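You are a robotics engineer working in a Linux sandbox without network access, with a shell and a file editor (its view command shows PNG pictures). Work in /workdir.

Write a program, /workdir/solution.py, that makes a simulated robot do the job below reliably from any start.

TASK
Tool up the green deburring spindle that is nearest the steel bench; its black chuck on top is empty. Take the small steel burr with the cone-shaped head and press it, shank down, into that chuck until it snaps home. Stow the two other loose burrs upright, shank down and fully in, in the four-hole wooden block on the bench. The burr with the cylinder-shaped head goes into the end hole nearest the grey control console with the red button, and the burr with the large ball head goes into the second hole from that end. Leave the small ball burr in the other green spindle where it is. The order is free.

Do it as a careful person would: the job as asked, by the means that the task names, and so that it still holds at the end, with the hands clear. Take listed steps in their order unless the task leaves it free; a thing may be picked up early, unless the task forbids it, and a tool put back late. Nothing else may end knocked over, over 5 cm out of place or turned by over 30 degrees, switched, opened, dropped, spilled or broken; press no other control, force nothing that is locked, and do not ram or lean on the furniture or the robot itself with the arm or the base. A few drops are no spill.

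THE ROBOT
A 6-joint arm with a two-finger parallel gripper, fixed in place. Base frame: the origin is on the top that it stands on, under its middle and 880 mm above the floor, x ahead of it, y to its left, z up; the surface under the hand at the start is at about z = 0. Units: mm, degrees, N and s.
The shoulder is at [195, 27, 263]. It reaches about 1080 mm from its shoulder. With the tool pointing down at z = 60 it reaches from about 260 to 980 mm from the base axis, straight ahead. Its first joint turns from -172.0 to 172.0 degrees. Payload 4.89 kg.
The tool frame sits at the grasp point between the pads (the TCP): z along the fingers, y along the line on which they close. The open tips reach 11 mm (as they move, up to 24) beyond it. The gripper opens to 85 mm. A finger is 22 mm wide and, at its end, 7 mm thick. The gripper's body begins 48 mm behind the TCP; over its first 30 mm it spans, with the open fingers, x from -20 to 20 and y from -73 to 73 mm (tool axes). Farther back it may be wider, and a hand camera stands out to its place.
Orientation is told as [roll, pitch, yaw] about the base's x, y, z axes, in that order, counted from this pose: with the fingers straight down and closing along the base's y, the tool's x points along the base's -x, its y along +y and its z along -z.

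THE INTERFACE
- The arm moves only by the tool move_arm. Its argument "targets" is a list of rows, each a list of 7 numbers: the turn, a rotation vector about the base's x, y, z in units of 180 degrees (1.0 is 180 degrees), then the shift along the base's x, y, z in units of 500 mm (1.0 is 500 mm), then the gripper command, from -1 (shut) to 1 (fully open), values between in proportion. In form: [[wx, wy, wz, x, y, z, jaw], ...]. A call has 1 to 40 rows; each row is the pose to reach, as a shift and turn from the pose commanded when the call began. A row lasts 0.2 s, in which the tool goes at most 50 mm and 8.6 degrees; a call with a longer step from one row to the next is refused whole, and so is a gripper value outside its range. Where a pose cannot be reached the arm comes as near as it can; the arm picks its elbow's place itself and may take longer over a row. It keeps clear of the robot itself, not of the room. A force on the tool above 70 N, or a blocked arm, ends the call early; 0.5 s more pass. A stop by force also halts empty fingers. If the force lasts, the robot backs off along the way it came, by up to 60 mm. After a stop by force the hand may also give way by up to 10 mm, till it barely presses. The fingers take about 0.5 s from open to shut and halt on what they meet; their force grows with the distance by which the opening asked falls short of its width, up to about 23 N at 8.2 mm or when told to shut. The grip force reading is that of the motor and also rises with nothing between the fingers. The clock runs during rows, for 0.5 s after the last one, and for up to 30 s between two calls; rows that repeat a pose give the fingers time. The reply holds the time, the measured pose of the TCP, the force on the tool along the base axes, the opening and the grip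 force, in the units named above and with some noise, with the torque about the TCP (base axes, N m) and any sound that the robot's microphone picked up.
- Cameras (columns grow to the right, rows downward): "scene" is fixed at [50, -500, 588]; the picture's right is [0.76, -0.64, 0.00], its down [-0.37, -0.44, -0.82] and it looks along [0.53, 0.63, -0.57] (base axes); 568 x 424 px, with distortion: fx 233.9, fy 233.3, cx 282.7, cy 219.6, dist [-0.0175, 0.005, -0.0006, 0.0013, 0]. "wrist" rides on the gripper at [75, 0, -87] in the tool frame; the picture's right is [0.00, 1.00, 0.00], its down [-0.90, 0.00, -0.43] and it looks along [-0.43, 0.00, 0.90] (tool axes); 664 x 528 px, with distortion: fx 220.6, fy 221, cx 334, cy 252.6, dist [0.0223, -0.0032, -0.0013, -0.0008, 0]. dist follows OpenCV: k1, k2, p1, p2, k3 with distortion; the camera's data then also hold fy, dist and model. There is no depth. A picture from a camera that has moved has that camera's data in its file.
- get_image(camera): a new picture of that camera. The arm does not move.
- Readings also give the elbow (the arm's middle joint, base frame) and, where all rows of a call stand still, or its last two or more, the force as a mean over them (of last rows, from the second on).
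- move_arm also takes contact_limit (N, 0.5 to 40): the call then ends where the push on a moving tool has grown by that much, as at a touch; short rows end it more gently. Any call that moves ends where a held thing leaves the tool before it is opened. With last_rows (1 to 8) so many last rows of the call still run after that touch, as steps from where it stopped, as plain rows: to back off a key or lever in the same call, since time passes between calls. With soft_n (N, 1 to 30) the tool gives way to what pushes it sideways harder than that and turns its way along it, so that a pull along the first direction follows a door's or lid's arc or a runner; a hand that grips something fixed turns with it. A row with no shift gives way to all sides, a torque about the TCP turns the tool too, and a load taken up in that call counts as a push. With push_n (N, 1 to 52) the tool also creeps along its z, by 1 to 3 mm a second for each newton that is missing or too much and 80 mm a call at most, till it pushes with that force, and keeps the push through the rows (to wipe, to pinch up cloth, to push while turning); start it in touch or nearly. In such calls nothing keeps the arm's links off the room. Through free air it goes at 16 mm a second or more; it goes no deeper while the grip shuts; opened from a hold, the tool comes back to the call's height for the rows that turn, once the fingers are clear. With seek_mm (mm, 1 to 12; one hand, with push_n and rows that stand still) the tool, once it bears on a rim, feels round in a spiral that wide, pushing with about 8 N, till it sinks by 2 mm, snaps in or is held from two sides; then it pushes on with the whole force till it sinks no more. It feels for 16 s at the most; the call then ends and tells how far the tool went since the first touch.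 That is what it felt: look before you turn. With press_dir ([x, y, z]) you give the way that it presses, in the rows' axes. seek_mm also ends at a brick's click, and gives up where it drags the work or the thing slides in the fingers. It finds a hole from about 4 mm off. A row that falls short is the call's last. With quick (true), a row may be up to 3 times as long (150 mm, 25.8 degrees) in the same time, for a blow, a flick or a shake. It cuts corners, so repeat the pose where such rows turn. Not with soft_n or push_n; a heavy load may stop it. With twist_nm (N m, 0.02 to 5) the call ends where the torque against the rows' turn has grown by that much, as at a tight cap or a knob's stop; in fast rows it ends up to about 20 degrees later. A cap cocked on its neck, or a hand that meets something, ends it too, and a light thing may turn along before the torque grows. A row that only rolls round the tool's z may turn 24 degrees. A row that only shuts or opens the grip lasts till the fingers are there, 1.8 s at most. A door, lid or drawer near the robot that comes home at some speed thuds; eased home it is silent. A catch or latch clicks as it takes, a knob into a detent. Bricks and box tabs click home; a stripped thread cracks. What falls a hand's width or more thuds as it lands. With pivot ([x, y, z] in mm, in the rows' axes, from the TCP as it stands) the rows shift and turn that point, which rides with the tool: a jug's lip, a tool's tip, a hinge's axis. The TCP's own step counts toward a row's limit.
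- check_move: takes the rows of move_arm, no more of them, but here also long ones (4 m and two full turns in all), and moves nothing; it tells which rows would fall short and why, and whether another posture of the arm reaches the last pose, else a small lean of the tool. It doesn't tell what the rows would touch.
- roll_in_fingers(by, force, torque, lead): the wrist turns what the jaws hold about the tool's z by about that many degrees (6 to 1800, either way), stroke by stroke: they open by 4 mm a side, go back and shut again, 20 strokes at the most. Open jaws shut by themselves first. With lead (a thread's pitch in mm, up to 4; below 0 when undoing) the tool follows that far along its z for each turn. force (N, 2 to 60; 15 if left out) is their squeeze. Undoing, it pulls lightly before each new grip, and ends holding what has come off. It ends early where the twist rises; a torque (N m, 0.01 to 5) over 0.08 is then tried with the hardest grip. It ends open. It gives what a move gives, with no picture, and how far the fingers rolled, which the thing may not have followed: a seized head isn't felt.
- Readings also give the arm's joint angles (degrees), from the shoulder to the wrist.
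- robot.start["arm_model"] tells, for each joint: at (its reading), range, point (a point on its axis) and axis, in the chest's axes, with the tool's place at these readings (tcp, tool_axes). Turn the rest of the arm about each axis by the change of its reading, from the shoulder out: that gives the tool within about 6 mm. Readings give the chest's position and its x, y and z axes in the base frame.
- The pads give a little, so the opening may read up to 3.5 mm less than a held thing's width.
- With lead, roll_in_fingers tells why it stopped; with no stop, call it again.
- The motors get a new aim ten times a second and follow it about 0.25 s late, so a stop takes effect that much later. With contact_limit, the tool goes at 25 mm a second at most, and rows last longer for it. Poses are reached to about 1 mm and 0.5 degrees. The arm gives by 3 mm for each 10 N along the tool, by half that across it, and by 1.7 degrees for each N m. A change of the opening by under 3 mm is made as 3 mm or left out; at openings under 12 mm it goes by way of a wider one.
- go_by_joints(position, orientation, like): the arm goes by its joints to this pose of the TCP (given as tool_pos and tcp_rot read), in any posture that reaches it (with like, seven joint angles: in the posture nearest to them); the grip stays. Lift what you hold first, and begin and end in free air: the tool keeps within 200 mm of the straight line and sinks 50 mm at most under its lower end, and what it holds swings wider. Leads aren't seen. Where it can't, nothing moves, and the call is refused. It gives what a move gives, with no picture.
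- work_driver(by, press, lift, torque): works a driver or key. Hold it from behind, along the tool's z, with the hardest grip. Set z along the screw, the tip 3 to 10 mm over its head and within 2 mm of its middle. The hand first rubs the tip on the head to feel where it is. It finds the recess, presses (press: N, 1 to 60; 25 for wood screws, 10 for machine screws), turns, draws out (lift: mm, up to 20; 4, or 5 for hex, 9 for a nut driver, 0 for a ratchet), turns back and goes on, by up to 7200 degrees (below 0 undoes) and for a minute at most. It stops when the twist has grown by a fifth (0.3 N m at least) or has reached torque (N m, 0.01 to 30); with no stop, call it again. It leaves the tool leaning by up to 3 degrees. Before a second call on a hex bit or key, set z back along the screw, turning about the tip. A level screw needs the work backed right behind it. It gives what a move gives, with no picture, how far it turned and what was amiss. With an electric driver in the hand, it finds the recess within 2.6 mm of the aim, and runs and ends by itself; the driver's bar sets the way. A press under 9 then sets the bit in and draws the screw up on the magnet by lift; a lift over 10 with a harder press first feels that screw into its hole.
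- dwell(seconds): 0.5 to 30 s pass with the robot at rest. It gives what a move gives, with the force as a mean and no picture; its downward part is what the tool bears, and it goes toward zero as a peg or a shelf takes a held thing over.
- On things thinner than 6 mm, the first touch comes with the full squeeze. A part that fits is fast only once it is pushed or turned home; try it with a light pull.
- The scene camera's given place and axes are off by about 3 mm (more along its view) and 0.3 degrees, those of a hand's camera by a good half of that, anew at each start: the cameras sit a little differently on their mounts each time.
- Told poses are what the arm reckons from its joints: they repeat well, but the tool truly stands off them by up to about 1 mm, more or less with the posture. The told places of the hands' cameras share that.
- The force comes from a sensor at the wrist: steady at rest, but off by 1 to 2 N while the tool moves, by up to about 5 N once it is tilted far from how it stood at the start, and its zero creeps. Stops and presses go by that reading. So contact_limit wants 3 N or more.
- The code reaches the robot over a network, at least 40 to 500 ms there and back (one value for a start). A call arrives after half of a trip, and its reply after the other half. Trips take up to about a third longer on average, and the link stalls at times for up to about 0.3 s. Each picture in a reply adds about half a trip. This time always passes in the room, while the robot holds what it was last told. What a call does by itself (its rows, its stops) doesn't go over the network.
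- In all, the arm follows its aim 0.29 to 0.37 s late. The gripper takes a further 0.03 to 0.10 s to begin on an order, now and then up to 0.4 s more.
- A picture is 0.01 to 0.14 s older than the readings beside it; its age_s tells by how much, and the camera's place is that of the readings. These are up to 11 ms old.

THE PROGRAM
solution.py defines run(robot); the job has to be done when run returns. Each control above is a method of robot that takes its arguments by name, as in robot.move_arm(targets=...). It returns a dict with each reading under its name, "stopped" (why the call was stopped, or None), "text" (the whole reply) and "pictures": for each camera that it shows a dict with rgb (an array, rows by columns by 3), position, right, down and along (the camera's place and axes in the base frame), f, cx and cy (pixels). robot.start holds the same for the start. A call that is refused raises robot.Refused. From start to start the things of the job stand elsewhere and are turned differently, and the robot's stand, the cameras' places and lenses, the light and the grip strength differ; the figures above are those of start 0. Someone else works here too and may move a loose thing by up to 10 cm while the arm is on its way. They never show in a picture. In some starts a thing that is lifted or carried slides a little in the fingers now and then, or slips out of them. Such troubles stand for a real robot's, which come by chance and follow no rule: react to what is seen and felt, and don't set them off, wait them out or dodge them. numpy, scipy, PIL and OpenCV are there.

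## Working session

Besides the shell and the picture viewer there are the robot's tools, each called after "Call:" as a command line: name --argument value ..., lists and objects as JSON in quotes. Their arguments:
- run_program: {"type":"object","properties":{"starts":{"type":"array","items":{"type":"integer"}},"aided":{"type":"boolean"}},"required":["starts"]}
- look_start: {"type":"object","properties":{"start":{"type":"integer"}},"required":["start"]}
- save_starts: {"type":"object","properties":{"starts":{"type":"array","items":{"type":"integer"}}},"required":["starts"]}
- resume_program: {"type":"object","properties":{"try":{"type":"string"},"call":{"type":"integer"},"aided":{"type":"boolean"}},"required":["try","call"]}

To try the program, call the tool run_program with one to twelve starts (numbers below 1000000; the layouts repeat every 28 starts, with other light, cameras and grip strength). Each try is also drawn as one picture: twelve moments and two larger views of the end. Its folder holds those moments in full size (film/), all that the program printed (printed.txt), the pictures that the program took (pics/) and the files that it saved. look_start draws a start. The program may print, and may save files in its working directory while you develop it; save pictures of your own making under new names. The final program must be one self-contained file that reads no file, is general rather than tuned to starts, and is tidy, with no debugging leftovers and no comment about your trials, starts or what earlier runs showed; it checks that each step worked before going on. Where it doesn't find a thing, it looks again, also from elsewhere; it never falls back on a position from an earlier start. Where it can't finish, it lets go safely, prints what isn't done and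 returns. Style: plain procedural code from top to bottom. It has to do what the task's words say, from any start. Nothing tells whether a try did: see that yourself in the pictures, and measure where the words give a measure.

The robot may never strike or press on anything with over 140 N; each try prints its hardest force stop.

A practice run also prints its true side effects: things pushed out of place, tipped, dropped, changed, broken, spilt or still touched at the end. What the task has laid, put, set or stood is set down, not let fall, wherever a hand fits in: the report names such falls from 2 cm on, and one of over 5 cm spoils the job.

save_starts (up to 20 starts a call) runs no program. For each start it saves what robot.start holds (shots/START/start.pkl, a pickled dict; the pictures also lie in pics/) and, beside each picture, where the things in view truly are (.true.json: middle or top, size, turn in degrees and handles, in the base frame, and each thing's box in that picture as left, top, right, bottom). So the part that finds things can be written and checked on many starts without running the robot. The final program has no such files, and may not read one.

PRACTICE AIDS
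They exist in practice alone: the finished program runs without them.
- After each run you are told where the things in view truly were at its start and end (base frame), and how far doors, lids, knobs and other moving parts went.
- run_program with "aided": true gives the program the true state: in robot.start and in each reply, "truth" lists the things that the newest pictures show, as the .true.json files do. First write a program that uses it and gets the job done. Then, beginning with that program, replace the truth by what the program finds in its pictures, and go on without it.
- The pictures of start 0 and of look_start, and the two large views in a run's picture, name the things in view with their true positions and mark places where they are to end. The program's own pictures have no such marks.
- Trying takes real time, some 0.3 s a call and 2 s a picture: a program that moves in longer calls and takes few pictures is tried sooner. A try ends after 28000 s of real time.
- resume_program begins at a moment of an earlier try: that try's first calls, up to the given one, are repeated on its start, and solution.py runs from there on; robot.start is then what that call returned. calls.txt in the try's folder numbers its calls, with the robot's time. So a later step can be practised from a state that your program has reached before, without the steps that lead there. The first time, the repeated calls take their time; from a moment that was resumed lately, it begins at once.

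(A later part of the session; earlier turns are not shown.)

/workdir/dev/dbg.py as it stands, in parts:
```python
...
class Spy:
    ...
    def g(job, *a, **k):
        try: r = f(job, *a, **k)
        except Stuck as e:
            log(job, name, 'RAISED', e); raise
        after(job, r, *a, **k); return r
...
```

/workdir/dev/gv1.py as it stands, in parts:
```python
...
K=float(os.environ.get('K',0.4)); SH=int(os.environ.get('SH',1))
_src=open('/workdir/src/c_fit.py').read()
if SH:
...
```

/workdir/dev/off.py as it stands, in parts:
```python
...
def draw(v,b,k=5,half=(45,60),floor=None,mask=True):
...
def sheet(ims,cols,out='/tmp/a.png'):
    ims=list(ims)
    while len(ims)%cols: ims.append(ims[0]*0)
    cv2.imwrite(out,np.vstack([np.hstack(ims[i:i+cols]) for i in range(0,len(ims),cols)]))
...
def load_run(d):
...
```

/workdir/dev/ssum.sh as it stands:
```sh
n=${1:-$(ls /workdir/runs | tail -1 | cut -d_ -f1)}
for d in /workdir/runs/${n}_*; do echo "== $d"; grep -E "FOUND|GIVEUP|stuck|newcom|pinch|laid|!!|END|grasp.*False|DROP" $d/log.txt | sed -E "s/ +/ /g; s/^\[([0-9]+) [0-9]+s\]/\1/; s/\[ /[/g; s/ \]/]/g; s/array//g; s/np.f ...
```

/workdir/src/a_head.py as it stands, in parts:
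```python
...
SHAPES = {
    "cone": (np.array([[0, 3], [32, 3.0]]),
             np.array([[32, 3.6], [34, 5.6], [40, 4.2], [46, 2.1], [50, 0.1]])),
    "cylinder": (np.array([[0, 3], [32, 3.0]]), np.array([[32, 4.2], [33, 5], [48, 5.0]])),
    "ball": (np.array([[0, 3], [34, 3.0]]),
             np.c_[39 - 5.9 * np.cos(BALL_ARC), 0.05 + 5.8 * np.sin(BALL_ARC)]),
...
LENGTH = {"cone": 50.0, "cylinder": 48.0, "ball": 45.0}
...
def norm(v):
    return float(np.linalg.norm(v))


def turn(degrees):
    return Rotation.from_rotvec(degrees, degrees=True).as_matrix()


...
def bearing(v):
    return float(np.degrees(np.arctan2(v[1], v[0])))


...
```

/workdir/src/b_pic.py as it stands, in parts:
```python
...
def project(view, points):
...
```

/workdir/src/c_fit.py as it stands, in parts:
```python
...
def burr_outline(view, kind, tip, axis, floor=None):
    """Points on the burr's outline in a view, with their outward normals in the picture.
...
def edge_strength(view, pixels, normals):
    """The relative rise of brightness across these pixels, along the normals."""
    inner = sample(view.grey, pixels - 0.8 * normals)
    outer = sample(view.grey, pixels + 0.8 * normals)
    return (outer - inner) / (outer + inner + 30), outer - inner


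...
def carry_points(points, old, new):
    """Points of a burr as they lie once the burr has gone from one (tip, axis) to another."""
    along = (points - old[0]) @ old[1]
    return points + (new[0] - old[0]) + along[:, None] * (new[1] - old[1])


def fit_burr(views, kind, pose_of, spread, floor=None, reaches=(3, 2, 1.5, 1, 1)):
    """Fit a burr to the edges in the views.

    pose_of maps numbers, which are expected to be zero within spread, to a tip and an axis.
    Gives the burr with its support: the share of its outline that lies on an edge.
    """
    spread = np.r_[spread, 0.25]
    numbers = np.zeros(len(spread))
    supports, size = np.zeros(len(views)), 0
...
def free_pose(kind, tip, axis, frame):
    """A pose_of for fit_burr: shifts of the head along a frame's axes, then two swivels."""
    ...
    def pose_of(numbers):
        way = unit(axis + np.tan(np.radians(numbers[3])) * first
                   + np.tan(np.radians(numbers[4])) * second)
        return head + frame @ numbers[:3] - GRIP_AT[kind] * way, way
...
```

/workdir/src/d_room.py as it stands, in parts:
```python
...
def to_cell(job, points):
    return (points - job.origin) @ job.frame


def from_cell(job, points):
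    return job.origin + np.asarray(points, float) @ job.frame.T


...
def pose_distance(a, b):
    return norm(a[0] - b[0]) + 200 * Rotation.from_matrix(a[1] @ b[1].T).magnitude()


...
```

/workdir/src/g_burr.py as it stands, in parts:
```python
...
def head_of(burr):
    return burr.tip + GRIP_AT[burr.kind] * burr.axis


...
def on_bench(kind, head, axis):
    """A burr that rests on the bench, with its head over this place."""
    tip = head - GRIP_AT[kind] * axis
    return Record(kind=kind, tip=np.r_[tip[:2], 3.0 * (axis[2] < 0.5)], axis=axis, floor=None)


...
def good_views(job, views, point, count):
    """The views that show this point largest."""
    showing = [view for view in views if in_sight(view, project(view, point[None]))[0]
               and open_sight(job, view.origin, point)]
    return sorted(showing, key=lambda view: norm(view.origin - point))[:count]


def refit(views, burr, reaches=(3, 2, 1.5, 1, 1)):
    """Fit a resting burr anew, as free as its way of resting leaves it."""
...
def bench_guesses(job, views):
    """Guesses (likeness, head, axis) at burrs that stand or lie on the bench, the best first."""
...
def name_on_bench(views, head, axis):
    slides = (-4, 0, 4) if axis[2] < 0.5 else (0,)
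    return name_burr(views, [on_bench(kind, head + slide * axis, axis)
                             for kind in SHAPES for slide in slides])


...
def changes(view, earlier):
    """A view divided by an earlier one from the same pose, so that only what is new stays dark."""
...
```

```bash
cd /workdir && cat dev/off.py dev/t14.py; ls runs | tail -8; sh dev/ssum.sh 042 | head -90
```

```text
import json,glob,os,sys
import numpy as np, cv2
G={}
for f in sorted(glob.glob('/workdir/src/*.py')):
    exec(compile(open(f).read(),f,'exec'),globals())
MOUNT=np.array([[0,1,0],[-.9025,0,-.4306],[-.4306,0,.9025]])
def lv(f,width=85.,offset=None):
    c=json.load(open(f.replace('.png','.json'))); c['rgb']=cv2.imread(f)[:,:,::-1].copy()
    if 'scene' in f: return make_view(c)
    A=np.array([c['right'],c['down'],c['along']]); R=A.T@MOUNT; p=np.array(c['position'])-R@CAMERA_IN_TOOL
    v=make_view(c,p,R,width)
    if offset is not None: mount_camera(v,np.array(offset))
    return v
def draw(v,b,k=5,half=(45,60),floor=None,mask=True):
    u0,v0=(project(v,b.tip+25*b.axis)-half).round().astype(int)
    M=np.array([[k,0,-u0*k+(k-1)/2],[0,k,-v0*k+(k-1)/2]],float)
    im=cv2.warpAffine((255*(v.rgb[:,:,::-1]/255.)**.7).astype(np.uint8),M,(2*half[0]*k,2*half[1]*k),flags=cv2.INTER_CUBIC)
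    if mask:
        m=cv2.warpAffine(v.free,M,(2*half[0]*k,2*half[1]*k),flags=cv2.INTER_NEAREST)
        im[cv2.morphologyEx(m,cv2.MORPH_GRADIENT,np.ones((2,2),np.uint8))>0]=(255,128,0)
    P,N=burr_outline(v,b.kind,b.tip,b.axis,floor)
    for p in project(v,P): cv2.circle(im,tuple((M@[*p,1]).round().astype(int).tolist()),1,(0,255,0),-1)
    cv2.putText(im,f'{b.kind} {b.support:.2f}',(2,14),0,.5,(0,0,255))
    return im
def sheet(ims,cols,out='/tmp/a.png'):
    ims=list(ims)
    while len(ims)%cols: ims.append(ims[0]*0)
    cv2.imwrite(out,np.vstack([np.hstack(ims[i:i+cols]) for i in range(0,len(ims),cols)]))
np.set_printoptions(precision=2,suppress=True,linewidth=200)
import pickle
def load_run(d):
    V=pickle.load(open(d+'/views.pkl','rb')); fs=sorted(glob.glob(d+'/pics/*wrist.png'),key=lambda f:int(os.path.basename(f).split('_')[0]))[1:]
    job=Record(**pickle.load(open(d+'/job.pkl','rb'))) if os.path.exists(d+'/job.pkl') else None
    out=[]
    for m,f in zip(V,fs):
        c=json.load(open(f.replace('.png','.json'))); c['rgb']=cv2.imread(f)[:,:,::-1].copy()
        v=make_view(c,m['pos'],m['rot'],m['width']); mount_camera(v,V[-1]['mount']); v.meta=m; v.file=f; out.append(v)
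    return job,out
exec(open('/workdir/dev/off.py').read())
job,V=load_run('/workdir/runs/039_start2'); ims=[]
pairs=[(a,b) for a in V for b in V if a.meta['n']<105 and b.meta['n']>295 and pose_distance((a.pos,a.rot),(b.pos,b.rot))<6]
print([(a.meta['n'],b.meta['n'],round(pose_distance((a.pos,a.rot),(b.pos,b.rot)),1)) for a,b in pairs])
def warp(a,b):
    px=np.moveaxis(np.indices(b.grey.shape,np.float32)[::-1],0,-1)
    q=project(a,on_level(b,px.reshape(-1,2),10.)).reshape(px.shape)
    return sample(a.rgb.astype(np.float32),q)
for a,b in [p for p in pairs if p[0].meta['n']>70][:9]:
    c=project(b,from_cell(job,np.array([35,30,10.]))[None])[0]
    if not 0<c[1]<380 or pixels_per_mm(b,job.origin)<.6: continue
    A=cv2.GaussianBlur(warp(a,b),(0,0),.8); B=cv2.GaussianBlur(b.rgb.astype(np.float32),(0,0),.8)
    L=np.log((B+20)/(A+20)); L-=np.median(L[:380].reshape(-1,3),0)
    D=np.clip(128+250*L,0,255).astype(np.uint8); k=2.
    M=np.array([[k,0,-(c[0]-100)*k],[0,k,-(c[1]-100)*k]],float)
    ims.append([cv2.warpAffine(x[:,:,::-1],M,(400,400)) for x in (b.rgb,D)])
ims=ims[:3]; sheet([i[0] for i in ims]+[i[1] for i in ims],len(ims))
038_start7
038_start9
039_start2
039_start5
040_start2
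041_start2
042_start2
042_start5
== /workdir/runs/042_start2
41 DROP ball [23. 51. 43]
58 DROP cylinder [45. 44. 42]
71 DROP cone [-48. 19. 55]
84 newcomers ['ball', 0.55]
84 FOUND ball [-68 39 4], -55, -0.04 true [42 40 8], 98
99 grasp ball False 18.9
99 stuck the ball burr was not where it had been seen
112 newcomers ['ball', 0.53]
112 FOUND ball [-68 39 4], -56, -0.04 true [42 40 8], 98
121 grasp ball False 24.4
121 stuck the ball burr was not where it had been seen
134 newcomers ['ball', 0.54]
134 FOUND ball [-68 39 4], -56, -0.04 true [42 40 8], 98
148 grasp ball False 18.9
148 stuck the ball burr was not where it had been seen
160 newcomers ['ball', 0.67]
160 FOUND ball [-67 37 5], 124, 0.07 true [42 40 8], 98
169 grasp ball False 24.1
169 stuck the ball burr was not where it had been seen
182 newcomers ['ball', 0.63]
182 FOUND ball [-69 40 5], 125, 0.08 true [42 40 8], 98
190 grasp ball False 24.4
190 stuck the ball burr was not where it had been seen
202 newcomers ['ball', 0.65]
202 FOUND ball [-69 39 5], 124, 0.08 true [42 40 8], 98
210 grasp ball False 24.1
210 stuck the ball burr was not where it had been seen
222 newcomers ['ball', 0.57]
222 FOUND ball [-69 39 5], 123, 0.11 true [42 40 8], 98
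231 grasp ball False 24.1
231 stuck the ball burr was not where it had been seen
244 newcomers ['ball', 0.65]
244 FOUND ball [-69 39 5], 124, 0.08 true [42 40 8], 98
252 grasp ball False 24.4
252 stuck the ball burr was not where it had been seen
252 GIVEUP ball [42 40 8], 98
264 newcomers ['cylinder', 0.61]
264 FOUND cylinder [-70 40 4], 124, 0.03 true [43 63 4], 87
272 grasp cylinder False 24.4
272 stuck the cylinder burr was not where it had been seen
284 newcomers ['cylinder', 0.62]
284 FOUND cylinder [-70 41 5], 124, 0.07 true [43 63 4], 87
293 grasp cylinder False 24.4
293 stuck the cylinder burr was not where it had been seen
306 newcomers ['cylinder', 0.62]
306 FOUND cylinder [-69 40 4], 124, 0.05 true [43 63 4], 87
314 grasp cylinder False 24.4
314 stuck the cylinder burr was not where it had been seen
326 newcomers ['cylinder', 0.62]
326 FOUND cylinder [-69 40 4], 124, 0.03 true [43 63 4], 87
334 grasp cylinder False 24.4
334 stuck the cylinder burr was not where it had been seen
346 newcomers ['cylinder', 0.62]
346 FOUND cylinder [-69 40 5], 124, 0.07 true [43 63 4], 87
355 grasp cylinder False 24.1
355 stuck the cylinder burr was not where it had been seen
368 newcomers ['cylinder', 0.59]
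368 FOUND cylinder [-70 40 4], 124, 0.04 true [43 63 4], 87
376 grasp cylinder False 24.4
376 stuck the cylinder burr was not where it had been seen
388 newcomers ['cylinder', 0.62]
388 FOUND cylinder [-69 40 5], 124, 0.06 true [43 63 4], 87
396 grasp cylinder False 24.4
396 stuck the cylinder burr was not where it had been seen
408 newcomers ['cylinder', 0.62]
408 FOUND cylinder [-69 40 5], 124, 0.07 true [43 63 4], 87
417 grasp cylinder False 24.4
417 stuck the cylinder burr was not where it had been seen
417 GIVEUP cylinder [43 63 4], 87
430 newcomers ['cone', 0.58]
430 FOUND cone [-70 42 2], 126, 0.22 true [-70 41 5], 86
444 DROP cone [16. 53. 80]
457 newcomers []
485 FOUND cone None true [34 65 7], 102
485 GIVEUP cone [34 65 7], 102
485 END 4
== /workdir/runs/042_start5
38 DROP ball [-16. -39. 55]
53 DROP cylinder [-46. -13. 80]
66 DROP cone [5. 81. 42]
80 newcomers ['ball', 0.74]
80 FOUND ball [-16 -39 50], 51, 1.0 true [-18 -39 51], 4
83 grasp ball False 45.3
83 stuck the ball burr was not where it had been seen
95 newcomers ['ball', 0.88]
95 FOUND ball [-46 -38 5], -158, -0.01 true [-46 -38 5], 86
110 DROP ball [48. -8. 80]
124 newcomers ['cylinder', 0.83]
124 FOUND cylinder [-81 33 4], 142, 0.04 true [-81 34 4], 87
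```

```bash
cd /workdir && cat > dev/t15.py <<'E'
exec(open('/workdir/dev/off.py').read())
job,V=load_run('/workdir/runs/042_start2')
for v in V[-25:-20]: print(v.meta['n'], v.meta['truth'])
E
python3 dev/t15.py; nproc
```

```text
421 {'near spindle chuck': {'name': 'near spindle chuck', 'centre': [428.0, -44.0, 273.0], 'moves': 'turns', 'axis': [0.0, 0.0, 1.0], 'pivot': [428.0, -44.0, 282.0], 'now': 0.0, 'shut_open': [0.0, 360.0]}, 'fourth burr hole': {'name': 'fourth burr hole', 'top': [270.0, -369.0, 8.0], 'size': [8.0, 8.0], 'yaw': -90.0}, 'third burr hole': {'name': 'third burr hole', 'top': [270.0, -333.0, 8.0], 'size': [8.0, 8.0], 'yaw': -90.0}, 'far spindle chuck': {'name': 'far spindle chuck', 'centre': [780.0, -35.0, 267.0], 'moves': 'turns', 'axis': [0.0, 0.0, 1.0], 'pivot': [780.0, -35.0, 276.0], 'now': 0.0, 'shut_open': [0.0, 360.0]}, 'large ball burr': {'name': 'large ball burr', 'centre': [312.0, -275.0, 8.0], 'size': [11.0, 11.0, 45.0], 'yaw': -116.0, 'tilt': 98, 'foot_top_z': [-2.0, 18.0]}, 'cylinder burr': {'name': 'cylinder burr', 'centre': [313.0, -252.0, 4.0], 'size': [10.0, 10.0, 48.0], 'yaw': -21.0, 'tilt': 87, 'foot_top_z': [-4.0, 12.0]}, 'cone burr': {'name': 'cone burr', 'centre': [200.0, -274.0, 5.0], 'size': [11.0, 11.0, 50.0], 'yaw': -146.0, 'tilt': 86, 'foot_top_z': [-2.0, 12.0]}}
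424 {'near spindle chuck': {'name': 'near spindle chuck', 'centre': [428.0, -44.0, 273.0], 'moves': 'turns', 'axis': [0.0, 0.0, 1.0], 'pivot': [428.0, -44.0, 282.0], 'now': 0.0, 'shut_open': [0.0, 360.0]}, 'fourth burr hole': {'name': 'fourth burr hole', 'top': [270.0, -369.0, 8.0], 'size': [8.0, 8.0], 'yaw': -90.0}, 'third burr hole': {'name': 'third burr hole', 'top': [270.0, -333.0, 8.0], 'size': [8.0, 8.0], 'yaw': -90.0}, 'far spindle chuck': {'name': 'far spindle chuck', 'centre': [780.0, -35.0, 267.0], 'moves': 'turns', 'axis': [0.0, 0.0, 1.0], 'pivot': [780.0, -35.0, 276.0], 'now': 0.0, 'shut_open': [0.0, 360.0]}, 'large ball burr': {'name': 'large ball burr', 'centre': [312.0, -275.0, 8.0], 'size': [11.0, 11.0, 45.0], 'yaw': -116.0, 'tilt': 98, 'foot_top_z': [-2.0, 18.0]}, 'cylinder burr': {'name': 'cylinder burr', 'centre': [313.0, -252.0, 4.0], 'size': [10.0, 10.0, 48.0], 'yaw': -21.0, 'tilt': 87, 'foot_top_z': [-4.0, 12.0]}, 'cone burr': {'name': 'cone burr', 'centre': [200.0, -274.0, 5.0], 'size': [11.0, 11.0, 50.0], 'yaw': -146.0, 'tilt': 86, 'foot_top_z': [-2.0, 12.0]}}
426 {'near spindle chuck': {'name': 'near spindle chuck', 'centre': [428.0, -44.0, 273.0], 'moves': 'turns', 'axis': [0.0, 0.0, 1.0], 'pivot': [428.0, -44.0, 282.0], 'now': 0.0, 'shut_open': [0.0, 360.0]}, 'fourth burr hole': {'name': 'fourth burr hole', 'top': [270.0, -369.0, 8.0], 'size': [8.0, 8.0], 'yaw': -90.0}, 'third burr hole': {'name': 'third burr hole', 'top': [270.0, -333.0, 8.0], 'size': [8.0, 8.0], 'yaw': -90.0}, 'far spindle chuck': {'name': 'far spindle chuck', 'centre': [780.0, -35.0, 267.0], 'moves': 'turns', 'axis': [0.0, 0.0, 1.0], 'pivot': [780.0, -35.0, 276.0], 'now': 0.0, 'shut_open': [0.0, 360.0]}, 'large ball burr': {'name': 'large ball burr', 'centre': [312.0, -275.0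, 8.0], 'size': [11.0, 11.0, 45.0], 'yaw': -116.0, 'tilt': 98, 'foot_top_z': [-2.0, 18.0]}, 'cylinder burr': {'name': 'cylinder burr', 'centre': [313.0, -252.0, 4.0], 'size': [10.0, 10.0, 48.0], 'yaw': -21.0, 'tilt': 87, 'foot_top_z': [-4.0, 12.0]}, 'cone burr': {'name': 'cone burr', 'centre': [200.0, -274.0, 5.0], 'size': [11.0, 11.0, 50.0], 'yaw': -146.0, 'tilt': 86, 'foot_top_z': [-2.0, 12.0]}}
428 {'near spindle chuck': {'name': 'near spindle chuck', 'centre': [428.0, -44.0, 273.0], 'moves': 'turns', 'axis': [0.0, 0.0, 1.0], 'pivot': [428.0, -44.0, 282.0], 'now': 0.0, 'shut_open': [0.0, 360.0]}, 'fourth burr hole': {'name': 'fourth burr hole', 'top': [270.0, -369.0, 8.0], 'size': [8.0, 8.0], 'yaw': -90.0}, 'third burr hole': {'name': 'third burr hole', 'top': [270.0, -333.0, 8.0], 'size': [8.0, 8.0], 'yaw': -90.0}, 'far spindle chuck': {'name': 'far spindle chuck', 'centre': [780.0, -35.0, 267.0], 'moves': 'turns', 'axis': [0.0, 0.0, 1.0], 'pivot': [780.0, -35.0, 276.0], 'now': 0.0, 'shut_open': [0.0, 360.0]}, 'large ball burr': {'name': 'large ball burr', 'centre': [312.0, -275.0, 8.0], 'size': [11.0, 11.0, 45.0], 'yaw': -116.0, 'tilt': 98, 'foot_top_z': [-2.0, 18.0]}, 'cylinder burr': {'name': 'cylinder burr', 'centre': [313.0, -252.0, 4.0], 'size': [10.0, 10.0, 48.0], 'yaw': -21.0, 'tilt': 87, 'foot_top_z': [-4.0, 12.0]}, 'cone burr': {'name': 'cone burr', 'centre': [200.0, -274.0, 5.0], 'size': [11.0, 11.0, 50.0], 'yaw': -146.0, 'tilt': 86, 'foot_top_z': [-2.0, 12.0]}}
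430 {'near spindle chuck': {'name': 'near spindle chuck', 'centre': [428.0, -44.0, 273.0], 'moves': 'turns', 'axis': [0.0, 0.0, 1.0], 'pivot': [428.0, -44.0, 282.0], 'now': 0.0, 'shut_open': [0.0, 360.0]}, 'fourth burr hole': {'name': 'fourth burr hole', 'top': [270.0, -369.0, 8.0], 'size': [8.0, 8.0], 'yaw': -90.0}, 'third burr hole': {'name': 'third burr hole', 'top': [270.0, -333.0, 8.0], 'size': [8.0, 8.0], 'yaw': -90.0}, 'far spindle chuck': {'name': 'far spindle chuck', 'centre': [780.0, -35.0, 267.0], 'moves': 'turns', 'axis': [0.0, 0.0, 1.0], 'pivot': [780.0, -35.0, 276.0], 'now': 0.0, 'shut_open': [0.0, 360.0]}, 'large ball burr': {'name': 'large ball burr', 'centre': [312.0, -275.0, 8.0], 'size': [11.0, 11.0, 45.0], 'yaw': -116.0, 'tilt': 98, 'foot_top_z': [-2.0, 18.0]}, 'cylinder burr': {'name': 'cylinder burr', 'centre': [313.0, -252.0, 4.0], 'size': [10.0, 10.0, 48.0], 'yaw': -21.0, 'tilt': 87, 'foot_top_z': [-4.0, 12.0]}, 'cone burr': {'name': 'cone burr', 'centre': [200.0, -274.0, 5.0], 'size': [11.0, 11.0, 50.0], 'yaw': -146.0, 'tilt': 86, 'foot_top_z': [-2.0, 12.0]}}
2
```

```bash
cd /workdir && grep -E "sight|FOUND" runs/042_start2/log.txt | cut -c1-250 | sed -n '1,4p;33,60p'; echo; grep -E "sight|FOUND|newcom" runs/042_start5/log.txt | cut -c1-200
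```

```text
[13 36s]   sight ['con [-0. 54. 42.] 0.81 0.47 1.7', 'cyl [-97.  16.   5.] 0.67 0.05 1.4', 'cyl [104.  73.   6.] 0.45 0.09 0.0']
[20 57s]   sight ['bal [-156.   15.   39.] 0.89 0.26 1.5', 'con [-0. 54. 42.] 0.81 0.47 1.7', 'cyl [-96.  15.   5.] 0.81 0.11 1.1', 'cyl [104.  45.   5.] 0.44 0.07 0.0']
[84 198s]   sight ['cyl [49. 77.  5.] 0.62 0.07 1.4', 'cyl [104.  45.   5.] 0.43 0.07 0.0', 'con [-77.  53.   5.] 0.40 0.04 0.0']
[84 198s]   sight ['cyl [49. 77.  5.] 0.62 0.07 1.4', 'cyl [104.  45.   5.] 0.43 0.07 0.0', 'con [-77.  53.   5.] 0.40 0.04 0.0']
[306 908s]   sight ['cyl [49. 77.  5.] 0.64 0.05 1.4', 'bal [-75.  53.   5.] 0.48 0.01 1.3']
[306 908s]   sight ['cyl [49. 77.  5.] 0.64 0.05 1.4', 'bal [-75.  53.   5.] 0.48 0.01 1.3']
[306 908s] FOUND cylinder (array([-69.,  40.,   4.]), 124, np.float64(0.05)) true (array([43., 63.,  4.]), 87)
[326 964s]   sight ['cyl [49. 77.  5.] 0.64 0.05 1.4', 'bal [-75.  54.   5.] 0.49 0.02 1.3', 'cyl [104.  45.   5.] 0.48 0.09 0.9']
[326 964s]   sight ['cyl [49. 77.  5.] 0.64 0.05 1.4', 'bal [-75.  54.   5.] 0.49 0.02 1.3', 'cyl [104.  45.   5.] 0.48 0.09 0.9']
[326 964s] FOUND cylinder (array([-69.,  40.,   4.]), 124, np.float64(0.03)) true (array([43., 63.,  4.]), 87)
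[346 1020s]   sight ['cyl [49. 77.  5.] 0.65 0.05 1.4', 'bal [-77.  55.   6.] 0.45 0.00 0.0']
[346 1020s]   sight ['cyl [49. 77.  5.] 0.65 0.05 1.4', 'bal [-77.  55.   6.] 0.45 0.00 0.0']
[346 1020s] FOUND cylinder (array([-69.,  40.,   5.]), 124, np.float64(0.07)) true (array([43., 63.,  4.]), 87)
[368 1098s]   sight ['cyl [49. 77.  5.] 0.66 0.06 1.4', 'bal [-76.  54.   6.] 0.55 0.08 1.3', 'cyl [104.  46.   6.] 0.43 0.12 0.0']
[368 1098s]   sight ['cyl [49. 77.  5.] 0.66 0.06 1.4', 'bal [-76.  54.   6.] 0.55 0.08 1.3', 'cyl [104.  46.   6.] 0.43 0.12 0.0']
[368 1098s] FOUND cylinder (array([-70.,  40.,   4.]), 124, np.float64(0.04)) true (array([43., 63.,  4.]), 87)
[388 1154s]   sight ['cyl [49. 77.  5.] 0.66 0.06 1.4', 'bal [-75.  54.   5.] 0.48 0.03 1.3']
[388 1154s]   sight ['cyl [49. 77.  5.] 0.66 0.06 1.4', 'bal [-75.  54.   5.] 0.48 0.03 1.3']
[388 1154s] FOUND cylinder (array([-69.,  40.,   5.]), 124, np.float64(0.06)) true (array([43., 63.,  4.]), 87)
[408 1211s]   sight ['cyl [49. 77.  5.] 0.61 0.04 1.4', 'con [-71.  47.   5.] 0.45 0.01 0.0', 'cyl [104.  54.   6.] 0.43 0.15 0.0']
[408 1211s]   sight ['cyl [49. 77.  5.] 0.61 0.04 1.4', 'con [-71.  47.   5.] 0.45 0.01 0.0', 'cyl [104.  54.   6.] 0.43 0.15 0.0']
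[408 1211s] FOUND cylinder (array([-69.,  40.,   5.]), 124, np.float64(0.07)) true (array([43., 63.,  4.]), 87)
[430 1289s]   sight ['cyl [49. 77.  5.] 0.65 0.07 1.4', 'bal [-75.  53.   5.] 0.47 0.01 1.3', 'cyl [104.  58.   5.] 0.40 0.05 0.0']
[430 1289s]   sight ['cyl [49. 77.  5.] 0.65 0.07 1.4', 'bal [-75.  53.   5.] 0.47 0.01 1.3', 'cyl [104.  58.   5.] 0.40 0.05 0.0']
[430 1289s] FOUND cone (array([-70.,  42.,   2.]), 126, np.float64(0.22)) true (array([-70.,  41.,   5.]), 86)
[457 1364s]   sight ['cyl [104.  45.   5.] 0.45 0.12 0.0', 'bal [56. 29.  5.] 0.43 0.13 0.0']
[457 1364s]   sight ['cyl [104.  45.   5.] 0.45 0.12 0.0', 'bal [56. 29.  5.] 0.43 0.13 0.0']
[463 1388s]   sight ['cyl [104.  69.   6.] 0.44 0.05 0.0']
[466 1401s]   sight ['cyl [104.  69.   6.] 0.44 0.05 0.0']
[468 1410s]   sight ['cyl [104.  45.   5.] 0.53 0.15 1.0']
[470 1418s]   sight ['cyl [104.  45.   5.] 0.55 0.15 1.0', 'bal [-19.  36.   6.] 0.45 0.02 0.0', 'bal [-19. -37.   6.] 0.44 0.02 0.0']
[473 1432s]   sight ['bal [-19.  36.   6.] 0.45 0.02 0.0', 'bal [-19. -37.   6.] 0.44 0.02 0.0', 'cyl [103.  46.   6.] 0.43 0.09 0.0']

[13 40s]   sight ['cyl [-96.  15.   5.] 0.90 0.16 1.4', 'con [-0. 54. 42.] 0.81 0.50 1.7']
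[15 50s]   sight ['cyl [-96.  15.   5.] 0.90 0.16 1.4', 'con [-0. 54. 42.] 0.81 0.50 1.7']
[17 59s]   sight ['bal [-160.  -75.   39.] 0.93 0.30 0.8', 'cyl [-96.  15.   5.] 0.90 0.16 1.4', 'con [-0. 54. 42.] 0.81 0.50 1.7']
[80 220s]   sight ['con [-88.  42.   5.] 0.53 0.02 1.0', 'bal [-3. 91.  6.] 0.43 0.00 0.0', 'cyl [104.  68.   5.] 0.41 0.03 0.0']
[80 220s]  newcomers [('ball', 0.74)]
[80 220s]   sight ['con [-88.  42.   5.] 0.53 0.02 1.0', 'bal [-3. 91.  6.] 0.43 0.00 0.0', 'cyl [104.  68.   5.] 0.41 0.03 0.0']
[80 220s] FOUND ball (array([-16., -39.,  50.]), 51, np.float64(1.0)) true (array([-18., -39.,  51.]), 4)
[95 275s]   sight ['con [-29.  85.   5.] 0.88 0.22 1.5', 'con [-60. -44.   6.] 0.60 0.14 1.4', 'con [-91.  42.   5.] 0.57 0.07 1.3']
[95 275s]  newcomers [('ball', 0.88)]
[95 275s]   sight ['con [-29.  85.   5.] 0.88 0.22 1.5', 'con [-60. -44.   6.] 0.60 0.14 1.4', 'con [-91.  42.   5.] 0.57 0.07 1.3']
[95 275s] FOUND ball (array([-46., -38.,   5.]), -158, np.float64(-0.01)) true (array([-46., -38.,   5.]), 86)
[124 368s]   sight ['bal [77. 21.  5.] 0.57 0.13 1.2', 'cyl [-94.  43.   5.] 0.49 0.01 1.0']
[124 368s]  newcomers [('cylinder', 0.83)]
[124 368s]   sight ['bal [77. 21.  5.] 0.57 0.13 1.2', 'cyl [-94.  43.   5.] 0.49 0.01 1.0']
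[124 368s] FOUND cylinder (array([-81.,  33.,   4.]), 142, np.float64(0.04)) true (array([-81.,  34.,   4.]), 87)
[151 444s]   sight ['bal [ 35. 109.   6.] 0.58 0.13 1.0', 'bal [77. 21.  5.] 0.56 0.14 1.2', 'con [-9. 90.  5.] 0.41 0.08 0.0']
[151 444s]  newcomers [('cone', 0.59)]
[151 444s]   sight ['bal [ 35. 109.   6.] 0.58 0.13 1.0', 'bal [77. 21.  5.] 0.56 0.14 1.2', 'con [-9. 90.  5.] 0.41 0.08 0.0']
[151 444s] FOUND cone (array([66., 12.,  6.]), 49, np.float64(0.22)) true (array([-19.,  87.,   5.]), 86)
[171 506s]   sight ['con [-29.  85.   5.] 0.87 0.22 1.5', 'cyl [ 38. 108.   5.] 0.87 0.14 1.4', 'bal [77. 21.  6.] 0.56 0.14 1.0']
[171 506s] FOUND cone (array([-20.,  87.,   4.]), -164, np.float64(0.06)) true (array([-19.,  87.,   5.]), 86)
[200 584s]   sight ['con [-111.   52.    6.] 0.93 0.24 1.5', 'bal [77. 21.  6.] 0.56 0.14 1.2', 'cyl [ 37. 108.   6.] 0.44 0.01 0.0', 'cyl [104.  77.   6.] 0.41 0.15 0.0']
[200 584s] FOUND cone (array([-102.,   55.,    5.]), -164, np.float64(0.06)) true (array([-101.,   56.,    5.]), 86)
[227 651s]   sight ['bal [77. 21.  6.] 0.55 0.12 1.2', 'cyl [ 25. 119.   5.] 0.42 0.06 0.0', 'bal [100.  51.   6.] 0.41 0.05 0.0']
[227 651s]  newcomers [('ball', 0.87)]
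[227 651s]   sight ['bal [77. 21.  6.] 0.55 0.12 1.2', 'cyl [ 25. 119.   5.] 0.42 0.06 0.0', 'bal [100.  51.   6.] 0.41 0.05 0.0']
[227 651s] FOUND ball (array([65., 10.,  5.]), 43, np.float64(0.05)) true (array([66., 10.,  5.]), 86)
[256 741s]   sight ['con [-32.  41.   5.] 0.89 0.20 1.3', 'cyl [ 38. 108.   4.] 0.88 0.16 1.4', 'bal [-71. -14.   6.] 0.88 0.17 1.5']
[256 741s] FOUND cylinder (array([ 28., 120.,   3.]), -50, np.float64(0.07)) true (array([ 29., 120.,   4.]), 87)
[283 818s]   sight ['bal [-72. -14.   6.] 0.92 0.19 1.5', 'cyl [104.  45.   5.] 0.45 0.10 0.9', 'cyl [  2. 107.   5.] 0.43 0.09 0.0']
[283 818s]  newcomers [('cone', 0.9)]
[283 818s]   sight ['bal [-72. -14.   6.] 0.92 0.19 1.5', 'cyl [104.  45.   5.] 0.45 0.10 0.9', 'cyl [  2. 107.   5.] 0.43 0.09 0.0']
[283 818s] FOUND cone (array([-32.,  51.,   5.]), -92, np.float64(0.09)) true (array([-31.,  51.,   5.]), 86)
[312 895s]   sight ['bal [-72. -14.   6.] 0.92 0.18 1.4', 'bal [-64.  39.   6.] 0.45 0.04 0.0', 'cyl [  2. 107.   5.] 0.43 0.11 0.0']
[312 895s]  newcomers [('cone', 0.9)]
[312 895s]   sight ['bal [-72. -14.   6.] 0.92 0.18 1.4', 'bal [-64.  39.   6.] 0.45 0.04 0.0', 'cyl [  2. 107.   5.] 0.43 0.11 0.0']
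[312 895s] FOUND cone (array([-65.,  53.,   5.]), -93, np.float64(0.08)) true (array([-64.,  53.,   5.]), 86)
[339 974s]   sight ['con [40. -9.  6.] 0.92 0.20 1.3', 'bal [-72. -14.   5.] 0.91 0.17 1.4', 'cyl [105.  45.   5.] 0.44 0.08 0.0', 'cyl [  2. 107.   5.] 0.44 0.11 0.0']
[339 974s] FOUND ball (array([-59.,  -4.,   4.]), -140, np.float64(0.06)) true (array([-58.,  -3.,   5.]), 86)
[369 1068s]   sight ['con [40. -9.  5.] 0.90 0.16 1.3', 'bal [-47.  -0.   5.] 0.48 0.08 0.0', 'cyl [  3. 107.   5.] 0.43 0.13 0.0']
[369 1068s]  newcomers []
[369 1068s]   sight ['con [40. -9.  5.] 0.90 0.16 1.3', 'bal [-47.  -0.   5.] 0.48 0.08 0.0', 'cyl [  3. 107.   5.] 0.43 0.13 0.0']
[375 1090s]   sight ['con [40. -9.  5.] 0.89 0.16 1.3', 'con [  1. 106.   5.] 0.55 0.10 1.5', 'bal [-43.   0.   6.] 0.50 0.08 1.3']
[381 1108s]   sight ['con [40. -9.  5.] 0.90 0.16 1.3', 'cyl [  3. 107.   6.] 0.86 0.19 1.4', 'bal [-43.   0.   6.] 0.50 0.08 1.3']
[381 1108s] FOUND cylinder (array([ 17., 113.,   5.]), -158, np.float64(0.06)) true (array([ 18., 113.,   4.]), 87)
[408 1179s]   sight ['con [40. -9.  5.] 0.92 0.19 1.3', 'bal [-42.   0.   6.] 0.47 0.06 0.0', 'bal [-59.  54.   6.] 0.46 0.02 0.0']
[408 1179s] FOUND cone (array([38., -0.,  5.]), -79, np.float64(0.06)) true (array([39.,  0.,  5.]), 86)
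[439 1269s]   sight ['con [61.  5.  5.] 0.90 0.20 1.2', 'bal [-47.  -0.   5.] 0.48 0.13 0.0', 'bal [-59.  54.   6.] 0.46 0.02 0.0', 'cyl [104.  45.   5.] 0.45 0.11 0.9']
[439 1269s] FOUND cone (array([59., 13.,  5.]), -79, np.float64(0.07)) true (array([60., 14.,  5.]), 86)
```

```bash
cd /workdir && cat > dev/nset.py <<'E'
exec(open('/workdir/dev/off.py').read())
NAME = dict(cone='cone burr', cylinder='cylinder burr', ball='large ball burr')
def cases(d):
    """(job, pairs, truth) for each retake of the survey"""
    job,V=load_run(d)
    # survey: first five views with camera under z 260
    S=[v for v in V if v.origin[2]<300][:5]
    i=V.index(S[-1]) if False else [k for k,v in enumerate(V) if v is S[-1]][0]
    out=[]; cur=[]
    for v in V[i+1:]:
        m=[s for s in S if pose_distance((s.pos,s.rot),(v.pos,v.rot))<6]
        if m and all(m[0] is not p[1] for p in cur): cur.append((v,m[0]))
        else:
            if len(cur)>=4: out.append(cur)
            cur=[(v,m[0])] if m else []
    if len(cur)>=4: out.append(cur)
    return job,out
E
cat > dev/t15.py <<'E'
exec(open('/workdir/dev/nset.py').read())
job,C=cases('/workdir/runs/042_start2')
print([(c[0][0].meta['n'],len(c)) for c in C])
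c=C[0]; ims=[];ims2=[]
for pt in ([-70,41,5],[42,50,6]):
  row=[];row2=[]
  for v,e in c:
    ch=changes(v,e); p=project(v,from_cell(job,np.array(pt,float))[None])[0]; k=2.5
    M=np.array([[k,0,-(p[0]-55)*k],[0,k,-(p[1]-55)*k]],float)
    row.append(cv2.warpAffine(v.rgb[:,:,::-1],M,(275,275))); row2.append(cv2.cvtColor(cv2.warpAffine(np.clip(ch.grey*1.5,0,255).astype(np.uint8),M,(275,275)),8))
  ims+=row+row2
sheet(ims,len(c))
E
python3 dev/t15.py
```

```text
[(75, 5), (103, 5), (125, 5), (151, 5), (173, 5), (193, 5), (213, 5), (235, 5), (255, 5), (275, 5), (297, 5), (317, 5), (337, 5), (359, 5), (379, 5), (399, 5), (421, 5), (448, 5)]
```

View /tmp/a.png

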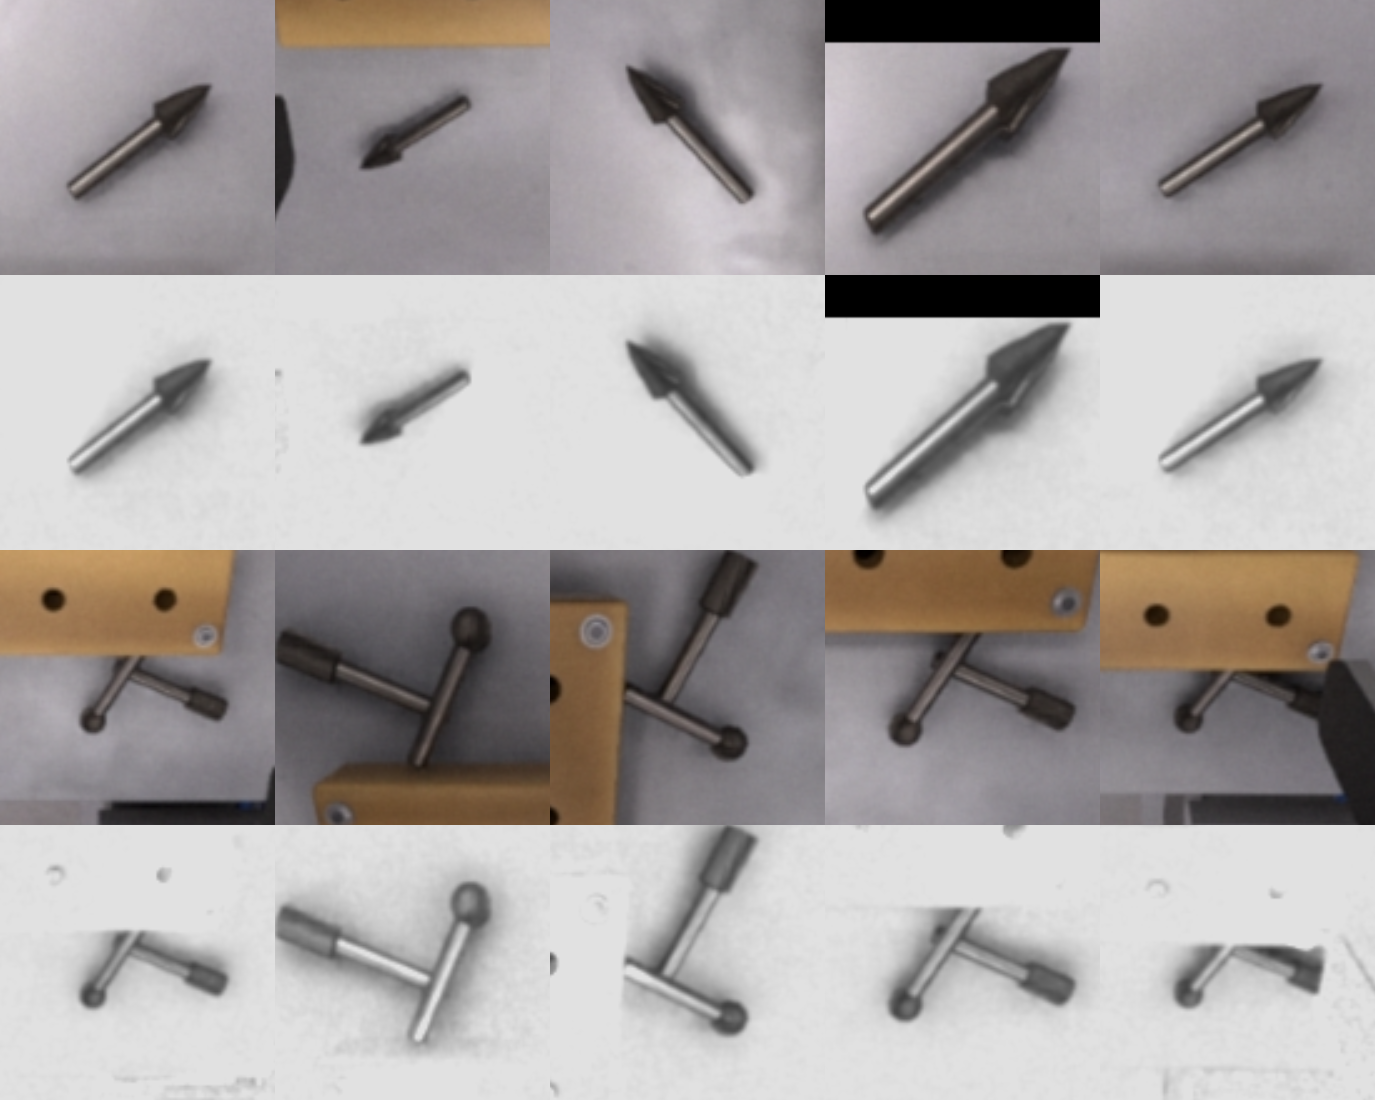

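```bash
cd /workdir && cat > dev/t15.py <<'E'
exec(open('/workdir/dev/nset.py').read())
job,C=cases('/workdir/runs/042_start2'); job.burrs={}
c=C[0]; views=[v for v,e in c]
ims=[]
for m,h,a in bench_guesses(job,views)[:8]:
    sh=good_views(job,views,h,4); f=name_on_bench(sh,h,a)
    print(round(m,2),to_cell(job,h),round(bearing(a@job.frame)),f.kind,round(f.support,2),to_cell(job,head_of(f)),round(bearing(f.axis@job.frame)),f.supports)
    if to_cell(job,h)[0]<-50: ims+=[draw(v,f,3,(55,55)) for v in sh]
sheet(ims,4)
E
python3 dev/t15.py
```

```text
0.92 [-75.   51.5   5.5] 126 cone 0.4 [-76.63  53.15   4.95] 127 [0.33 0.22 0.45 0.41]
0.73 [34.5 51.5  5.5] -120 cylinder 0.42 [34.74 49.53  5.96] -121 [0.22 0.34 0.43 0.49]
0.65 [103.5  71.    5.5] 96 cylinder 0.43 [103.69  76.65   6.23] 96 [0.19 0.34 0.4  0.53]
0.64 [103.5  44.    5.5] -90 cylinder 0.43 [103.89  44.94   4.64] -90 [0.41 0.2  0.5  0.39]
0.6 [30.  45.5  5.5] -120 ball 0.35 [31.41 47.27  5.89] -117 [0.27 0.41 0.25 0.38]
0.59 [100.5  65.    5.5] 102 cylinder 0.32 [103.65  61.13   6.07] 97 [0.15 0.19 0.36 0.4 ]
0.59 [48.  77.   5.5] 66 cylinder 0.62 [49.39 77.01  4.82] 67 [0.72 0.54 0.6  0.47]
0.52 [103.5  63.5   5.5] -84 cylinder 0.38 [103.88  63.31   5.44] -86 [0.15 0.28 0.35 0.52]
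```

```bash
cd /workdir && cp -r src /tmp/src_ctx6 && python3 - <<'E'
import re
p='src/c_fit.py'; s=open(p).read()
s=s.replace('''def fit_burr(views''','''def pixel_slopes(view, points, pose_of, numbers):
    """How these points of a burr move in a view with each of the numbers that give its pose."""
    pose = pose_of(numbers)
    nudged = [carry_points(points, pose, pose_of(numbers + 0.05 * step)) for step in np.eye(len(numbers))]
    return (project(view, nudged) - project(view, points)) / 0.05


def scout(views, kind, pose_of, spread):
    """Search by ever narrower chance trials for the pose whose outline lies best on edges."""
    chance, numbers, scatter = np.random.default_rng(0), np.zeros(len(spread)), np.diag(spread) ** 2
    for _ in range(4):
        trials, merit = chance.multivariate_normal(0 * numbers, scatter, 700), np.zeros(700)
        for view in views:
            points, normals = (part[::2] for part in burr_outline(view, kind, *pose_of(numbers)))
            if len(points) > 6:
                moves = np.tensordot(trials, pixel_slopes(view, points, pose_of, numbers), 1)
                strength, _ = edge_strength(view, project(view, points) + moves, normals)
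                merit += np.tanh(strength / 0.15).mean(1)
        best = trials[np.argsort(-merit)[:20]]
        numbers, scatter = numbers + best[0], best.T @ best / 20 + np.outer(best[0], best[0] - 2 * best.mean(0)) * 0
        scatter = np.cov(best.T) + 0.01 * scatter
    return pose_of(numbers)


def fit_burr(views''')
s=s.replace('''        numbers, scatter = numbers + best[0], best.T @ best / 20 + np.outer(best[0], best[0] - 2 * best.mean(0)) * 0
        scatter = np.cov(best.T) + 0.01 * scatter
''','''        numbers, scatter = numbers + best[0], np.cov(best.T) + 0.02 * scatter
''')
open(p,'w').write(s)
E
cat > dev/t15.py <<'E'
exec(open('/workdir/dev/nset.py').read())
import time
def wide(views, burr, spread):
    frame=turn([0,0,bearing(burr.axis)])
    tip,axis=scout(views,burr.kind,free_pose(burr.kind,burr.tip,burr.axis,frame),spread)
    return refit(views,Record(kind=burr.kind,tip=tip,axis=axis,floor=None),(1.5,1,1))
for d,idx in (('042_start2',(0,17)),('042_start5',range(14))):
  job,C=cases('/workdir/runs/'+d); job.burrs={}
  for i in idx:
    if i>=len(C): continue
    c=C[i]; views=[v for v,e in c]; T=views[-1].meta['truth']
    G=bench_guesses(job,views)[:8]; print(d,views[0].meta['n'])
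    for k,n in NAME.items():
        if n not in T: continue
        t=T[n]; ce=np.array(t['centre']); 
        near=[(h,a) for m,h,a in G if norm(h-ce)<26]
        res=[]
        for h,a in near:
            sh=good_views(job,views,h,4); f=name_on_bench(sh,h,a); t0=time.time()
            fs=[wide(sh,on_bench(kk,h,a),(4,2,.3,4,.3) if a[2]<.5 else (2,2,.3,.2,.2)) for kk in SHAPES]; g=max(fs,key=lambda f:f.support)
            res.append(f'old {f.kind[:3]} {f.support:.2f} new {g.kind[:3]} {g.support:.2f}/{sorted(x.support for x in fs)[1]:.2f} e{norm(g.tip+LENGTH[g.kind]/2*g.axis-ce):.0f}')
        print('  ',k[:3],to_cell(job,ce).round(),t.get('tilt'),res)
print(time.time()-t0)
E
python3 dev/t15.py
```

```text
042_start2 75
   con [-69.  41.   5.] 86 ['old con 0.40 new con 0.87/0.71 e1']
   cyl [43. 63.  4.] 87 ['old cyl 0.42 new cyl 0.43/0.43 e0', 'old bal 0.35 new bal 0.42/0.41 e2', 'old cyl 0.62 new cyl 0.63/0.56 e1']
   bal [42. 40.  8.] 98 ['old cyl 0.42 new cyl 0.43/0.43 e23', 'old bal 0.35 new bal 0.42/0.41 e25']
042_start2 448
   con [34. 65.  7.] 102 ['old bal 0.32 new con 0.26/0.24 e23']
   cyl [43. 63.  4.] 87 ['old bal 0.32 new con 0.26/0.24 e20']
   bal [41. 37.  8.] 97 ['old bal 0.32 new con 0.26/0.24 e6', 'old bal 0.43 new bal 0.43/0.34 e5']
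042_start5 71
   con [-19.  87.   5.] 86 ['old con 0.36 new con 0.91/0.70 e1', 'old bal 0.43 new bal 0.45/0.42 e3']
   cyl [-81.  34.   4.] 87 ['old con 0.53 new cyl 0.87/0.74 e1', 'old cyl 0.43 new bal 0.49/0.42 e2', 'old con 0.42 new bal 0.46/0.45 e3']
   bal [-18. -39.  51.] 4 []
042_start5 86
   con [-19.  87.   5.] 86 ['old con 0.88 new con 0.88/0.64 e1', 'old cyl 0.35 new bal 0.45/0.42 e3']
   cyl [-81.  34.   4.] 87 ['old con 0.57 new cyl 0.89/0.74 e1', 'old cyl 0.47 new con 0.51/0.48 e15']
   bal [-46. -38.   5.] 86 ['old con 0.60 new bal 0.88/0.66 e1']
042_start5 115
   con [-19.  87.   5.] 86 ['old cyl 0.34 new bal 0.44/0.41 e3', 'old con 0.37 new con 0.89/0.66 e1']
   cyl [-81.  34.   4.] 87 ['old cyl 0.49 new cyl 0.88/0.74 e1', 'old cyl 0.47 new con 0.54/0.46 e15']
   bal [66. 10.  5.] 86 ['old bal 0.57 new bal 0.88/0.63 e1', 'old cyl 0.43 new bal 0.55/0.49 e1']
042_start5 142
   con [-19.  87.   5.] 86 ['old con 0.36 new con 0.91/0.69 e1', 'old cyl 0.35 new con 0.42/0.42 e3', 'old con 0.41 new con 0.43/0.42 e3']
   cyl [ 29. 120.   4.] 87 ['old bal 0.58 new cyl 0.90/0.74 e1', 'old bal 0.41 new bal 0.50/0.43 e2']
   bal [66. 10.  5.] 86 ['old bal 0.56 new bal 0.87/0.63 e1']
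042_start5 162
   con [-19.  87.   5.] 86 ['old con 0.87 new con 0.87/0.63 e1', 'old cyl 0.35 new bal 0.44/0.43 e3']
   cyl [ 29. 120.   4.] 87 ['old cyl 0.87 new cyl 0.85/0.73 e1', 'old bal 0.41 new bal 0.50/0.44 e2']
   bal [66. 10.  5.] 86 ['old bal 0.56 new bal 0.87/0.64 e1', 'old bal 0.53 new bal 0.54/0.49 e1']
042_start5 191
   con [-101.   56.    5.] 86 ['old con 0.93 new con 0.92/0.69 e1']
   cyl [ 29. 120.   4.] 87 ['old cyl 0.44 new cyl 0.87/0.73 e1', 'old cyl 0.40 new bal 0.49/0.42 e2']
   bal [66. 10.  5.] 86 ['old bal 0.56 new bal 0.86/0.61 e1', 'old cyl 0.45 new bal 0.54/0.49 e1']
042_start5 218
   con [-31.  51.   5.] 86 ['old bal 0.37 new con 0.92/0.72 e1', 'old cyl 0.29 new bal 0.52/0.44 e2']
   cyl [ 29. 120.   4.] 87 ['old cyl 0.41 new cyl 0.87/0.73 e2', 'old cyl 0.38 new con 0.44/0.38 e2', 'old cyl 0.42 new con 0.44/0.44 e2']
   bal [66. 10.  5.] 86 ['old bal 0.55 new bal 0.88/0.62 e1', 'old cyl 0.44 new bal 0.56/0.48 e1']
042_start5 247
   con [-31.  51.   5.] 86 ['old con 0.89 new con 0.89/0.70 e1']
   cyl [ 29. 120.   4.] 87 ['old cyl 0.88 new cyl 0.88/0.72 e1', 'old bal 0.37 new bal 0.48/0.43 e2']
   bal [-58.  -3.   5.] 86 ['old bal 0.88 new bal 0.88/0.70 e1', 'old con 0.50 new bal 0.56/0.50 e1']
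042_start5 274
   con [-31.  51.   5.] 86 ['old con 0.34 new con 0.91/0.71 e1', 'old cyl 0.29 new bal 0.48/0.43 e2']
   cyl [ 18. 113.   4.] 87 ['old cyl 0.43 new cyl 0.89/0.71 e1', 'old bal 0.40 new cyl 0.42/0.41 e1']
   bal [-58.  -3.   5.] 86 ['old bal 0.92 new bal 0.92/0.74 e1']
042_start5 303
   con [-64.  53.   5.] 86 ['old bal 0.45 new con 0.90/0.69 e1', 'old bal 0.39 new bal 0.47/0.42 e3']
   cyl [ 18. 113.   4.] 87 ['old cyl 0.43 new cyl 0.90/0.73 e1', 'old cyl 0.39 new cyl 0.44/0.41 e1']
   bal [-58.  -3.   5.] 86 ['old bal 0.92 new bal 0.92/0.74 e1', 'old con 0.50 new bal 0.55/0.51 e1']
042_start5 330
   con [39.  0.  5.] 86 ['old con 0.39 new bal 0.58/0.47 e3', 'old con 0.92 new con 0.92/0.73 e1']
   cyl [ 18. 113.   4.] 87 ['old cyl 0.44 new cyl 0.92/0.70 e0']
   bal [-58.  -3.   5.] 86 ['old bal 0.91 new bal 0.91/0.73 e1', 'old con 0.49 new bal 0.54/0.50 e1']
042_start5 360
   con [39.  0.  5.] 86 ['old con 0.38 new bal 0.55/0.47 e3', 'old con 0.90 new con 0.89/0.74 e1']
   cyl [ 18. 113.   4.] 87 ['old cyl 0.43 new cyl 0.88/0.67 e1', 'old cyl 0.35 new cyl 0.42/0.42 e1']
   bal [-36. -14.   5.] 86 ['old bal 0.48 new bal 0.87/0.60 e1', 'old bal 0.37 new bal 0.52/0.47 e1']
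042_start5 399
   con [39.  0.  5.] 86 ['old con 0.38 new bal 0.53/0.48 e3', 'old con 0.92 new con 0.91/0.72 e1']
   cyl [-54.  72.   4.] 87 ['old bal 0.46 new cyl 0.88/0.69 e0', 'old bal 0.41 new bal 0.43/0.40 e1']
   bal [-36. -14.   5.] 86 ['old bal 0.47 new bal 0.87/0.59 e1', 'old bal 0.35 new bal 0.53/0.50 e1']
042_start5 430
   con [60. 14.  5.] 86 ['old con 0.90 new con 0.90/0.69 e1', 'old cyl 0.39 new bal 0.50/0.46 e2', 'old cyl 0.36 new bal 0.51/0.45 e2']
   cyl [-54.  72.   4.] 87 ['old bal 0.46 new cyl 0.89/0.73 e1']
   bal [-36. -14.   5.] 86 ['old bal 0.48 new bal 0.89/0.61 e1', 'old con 0.35 new bal 0.53/0.50 e1']
0.120330810546875
```

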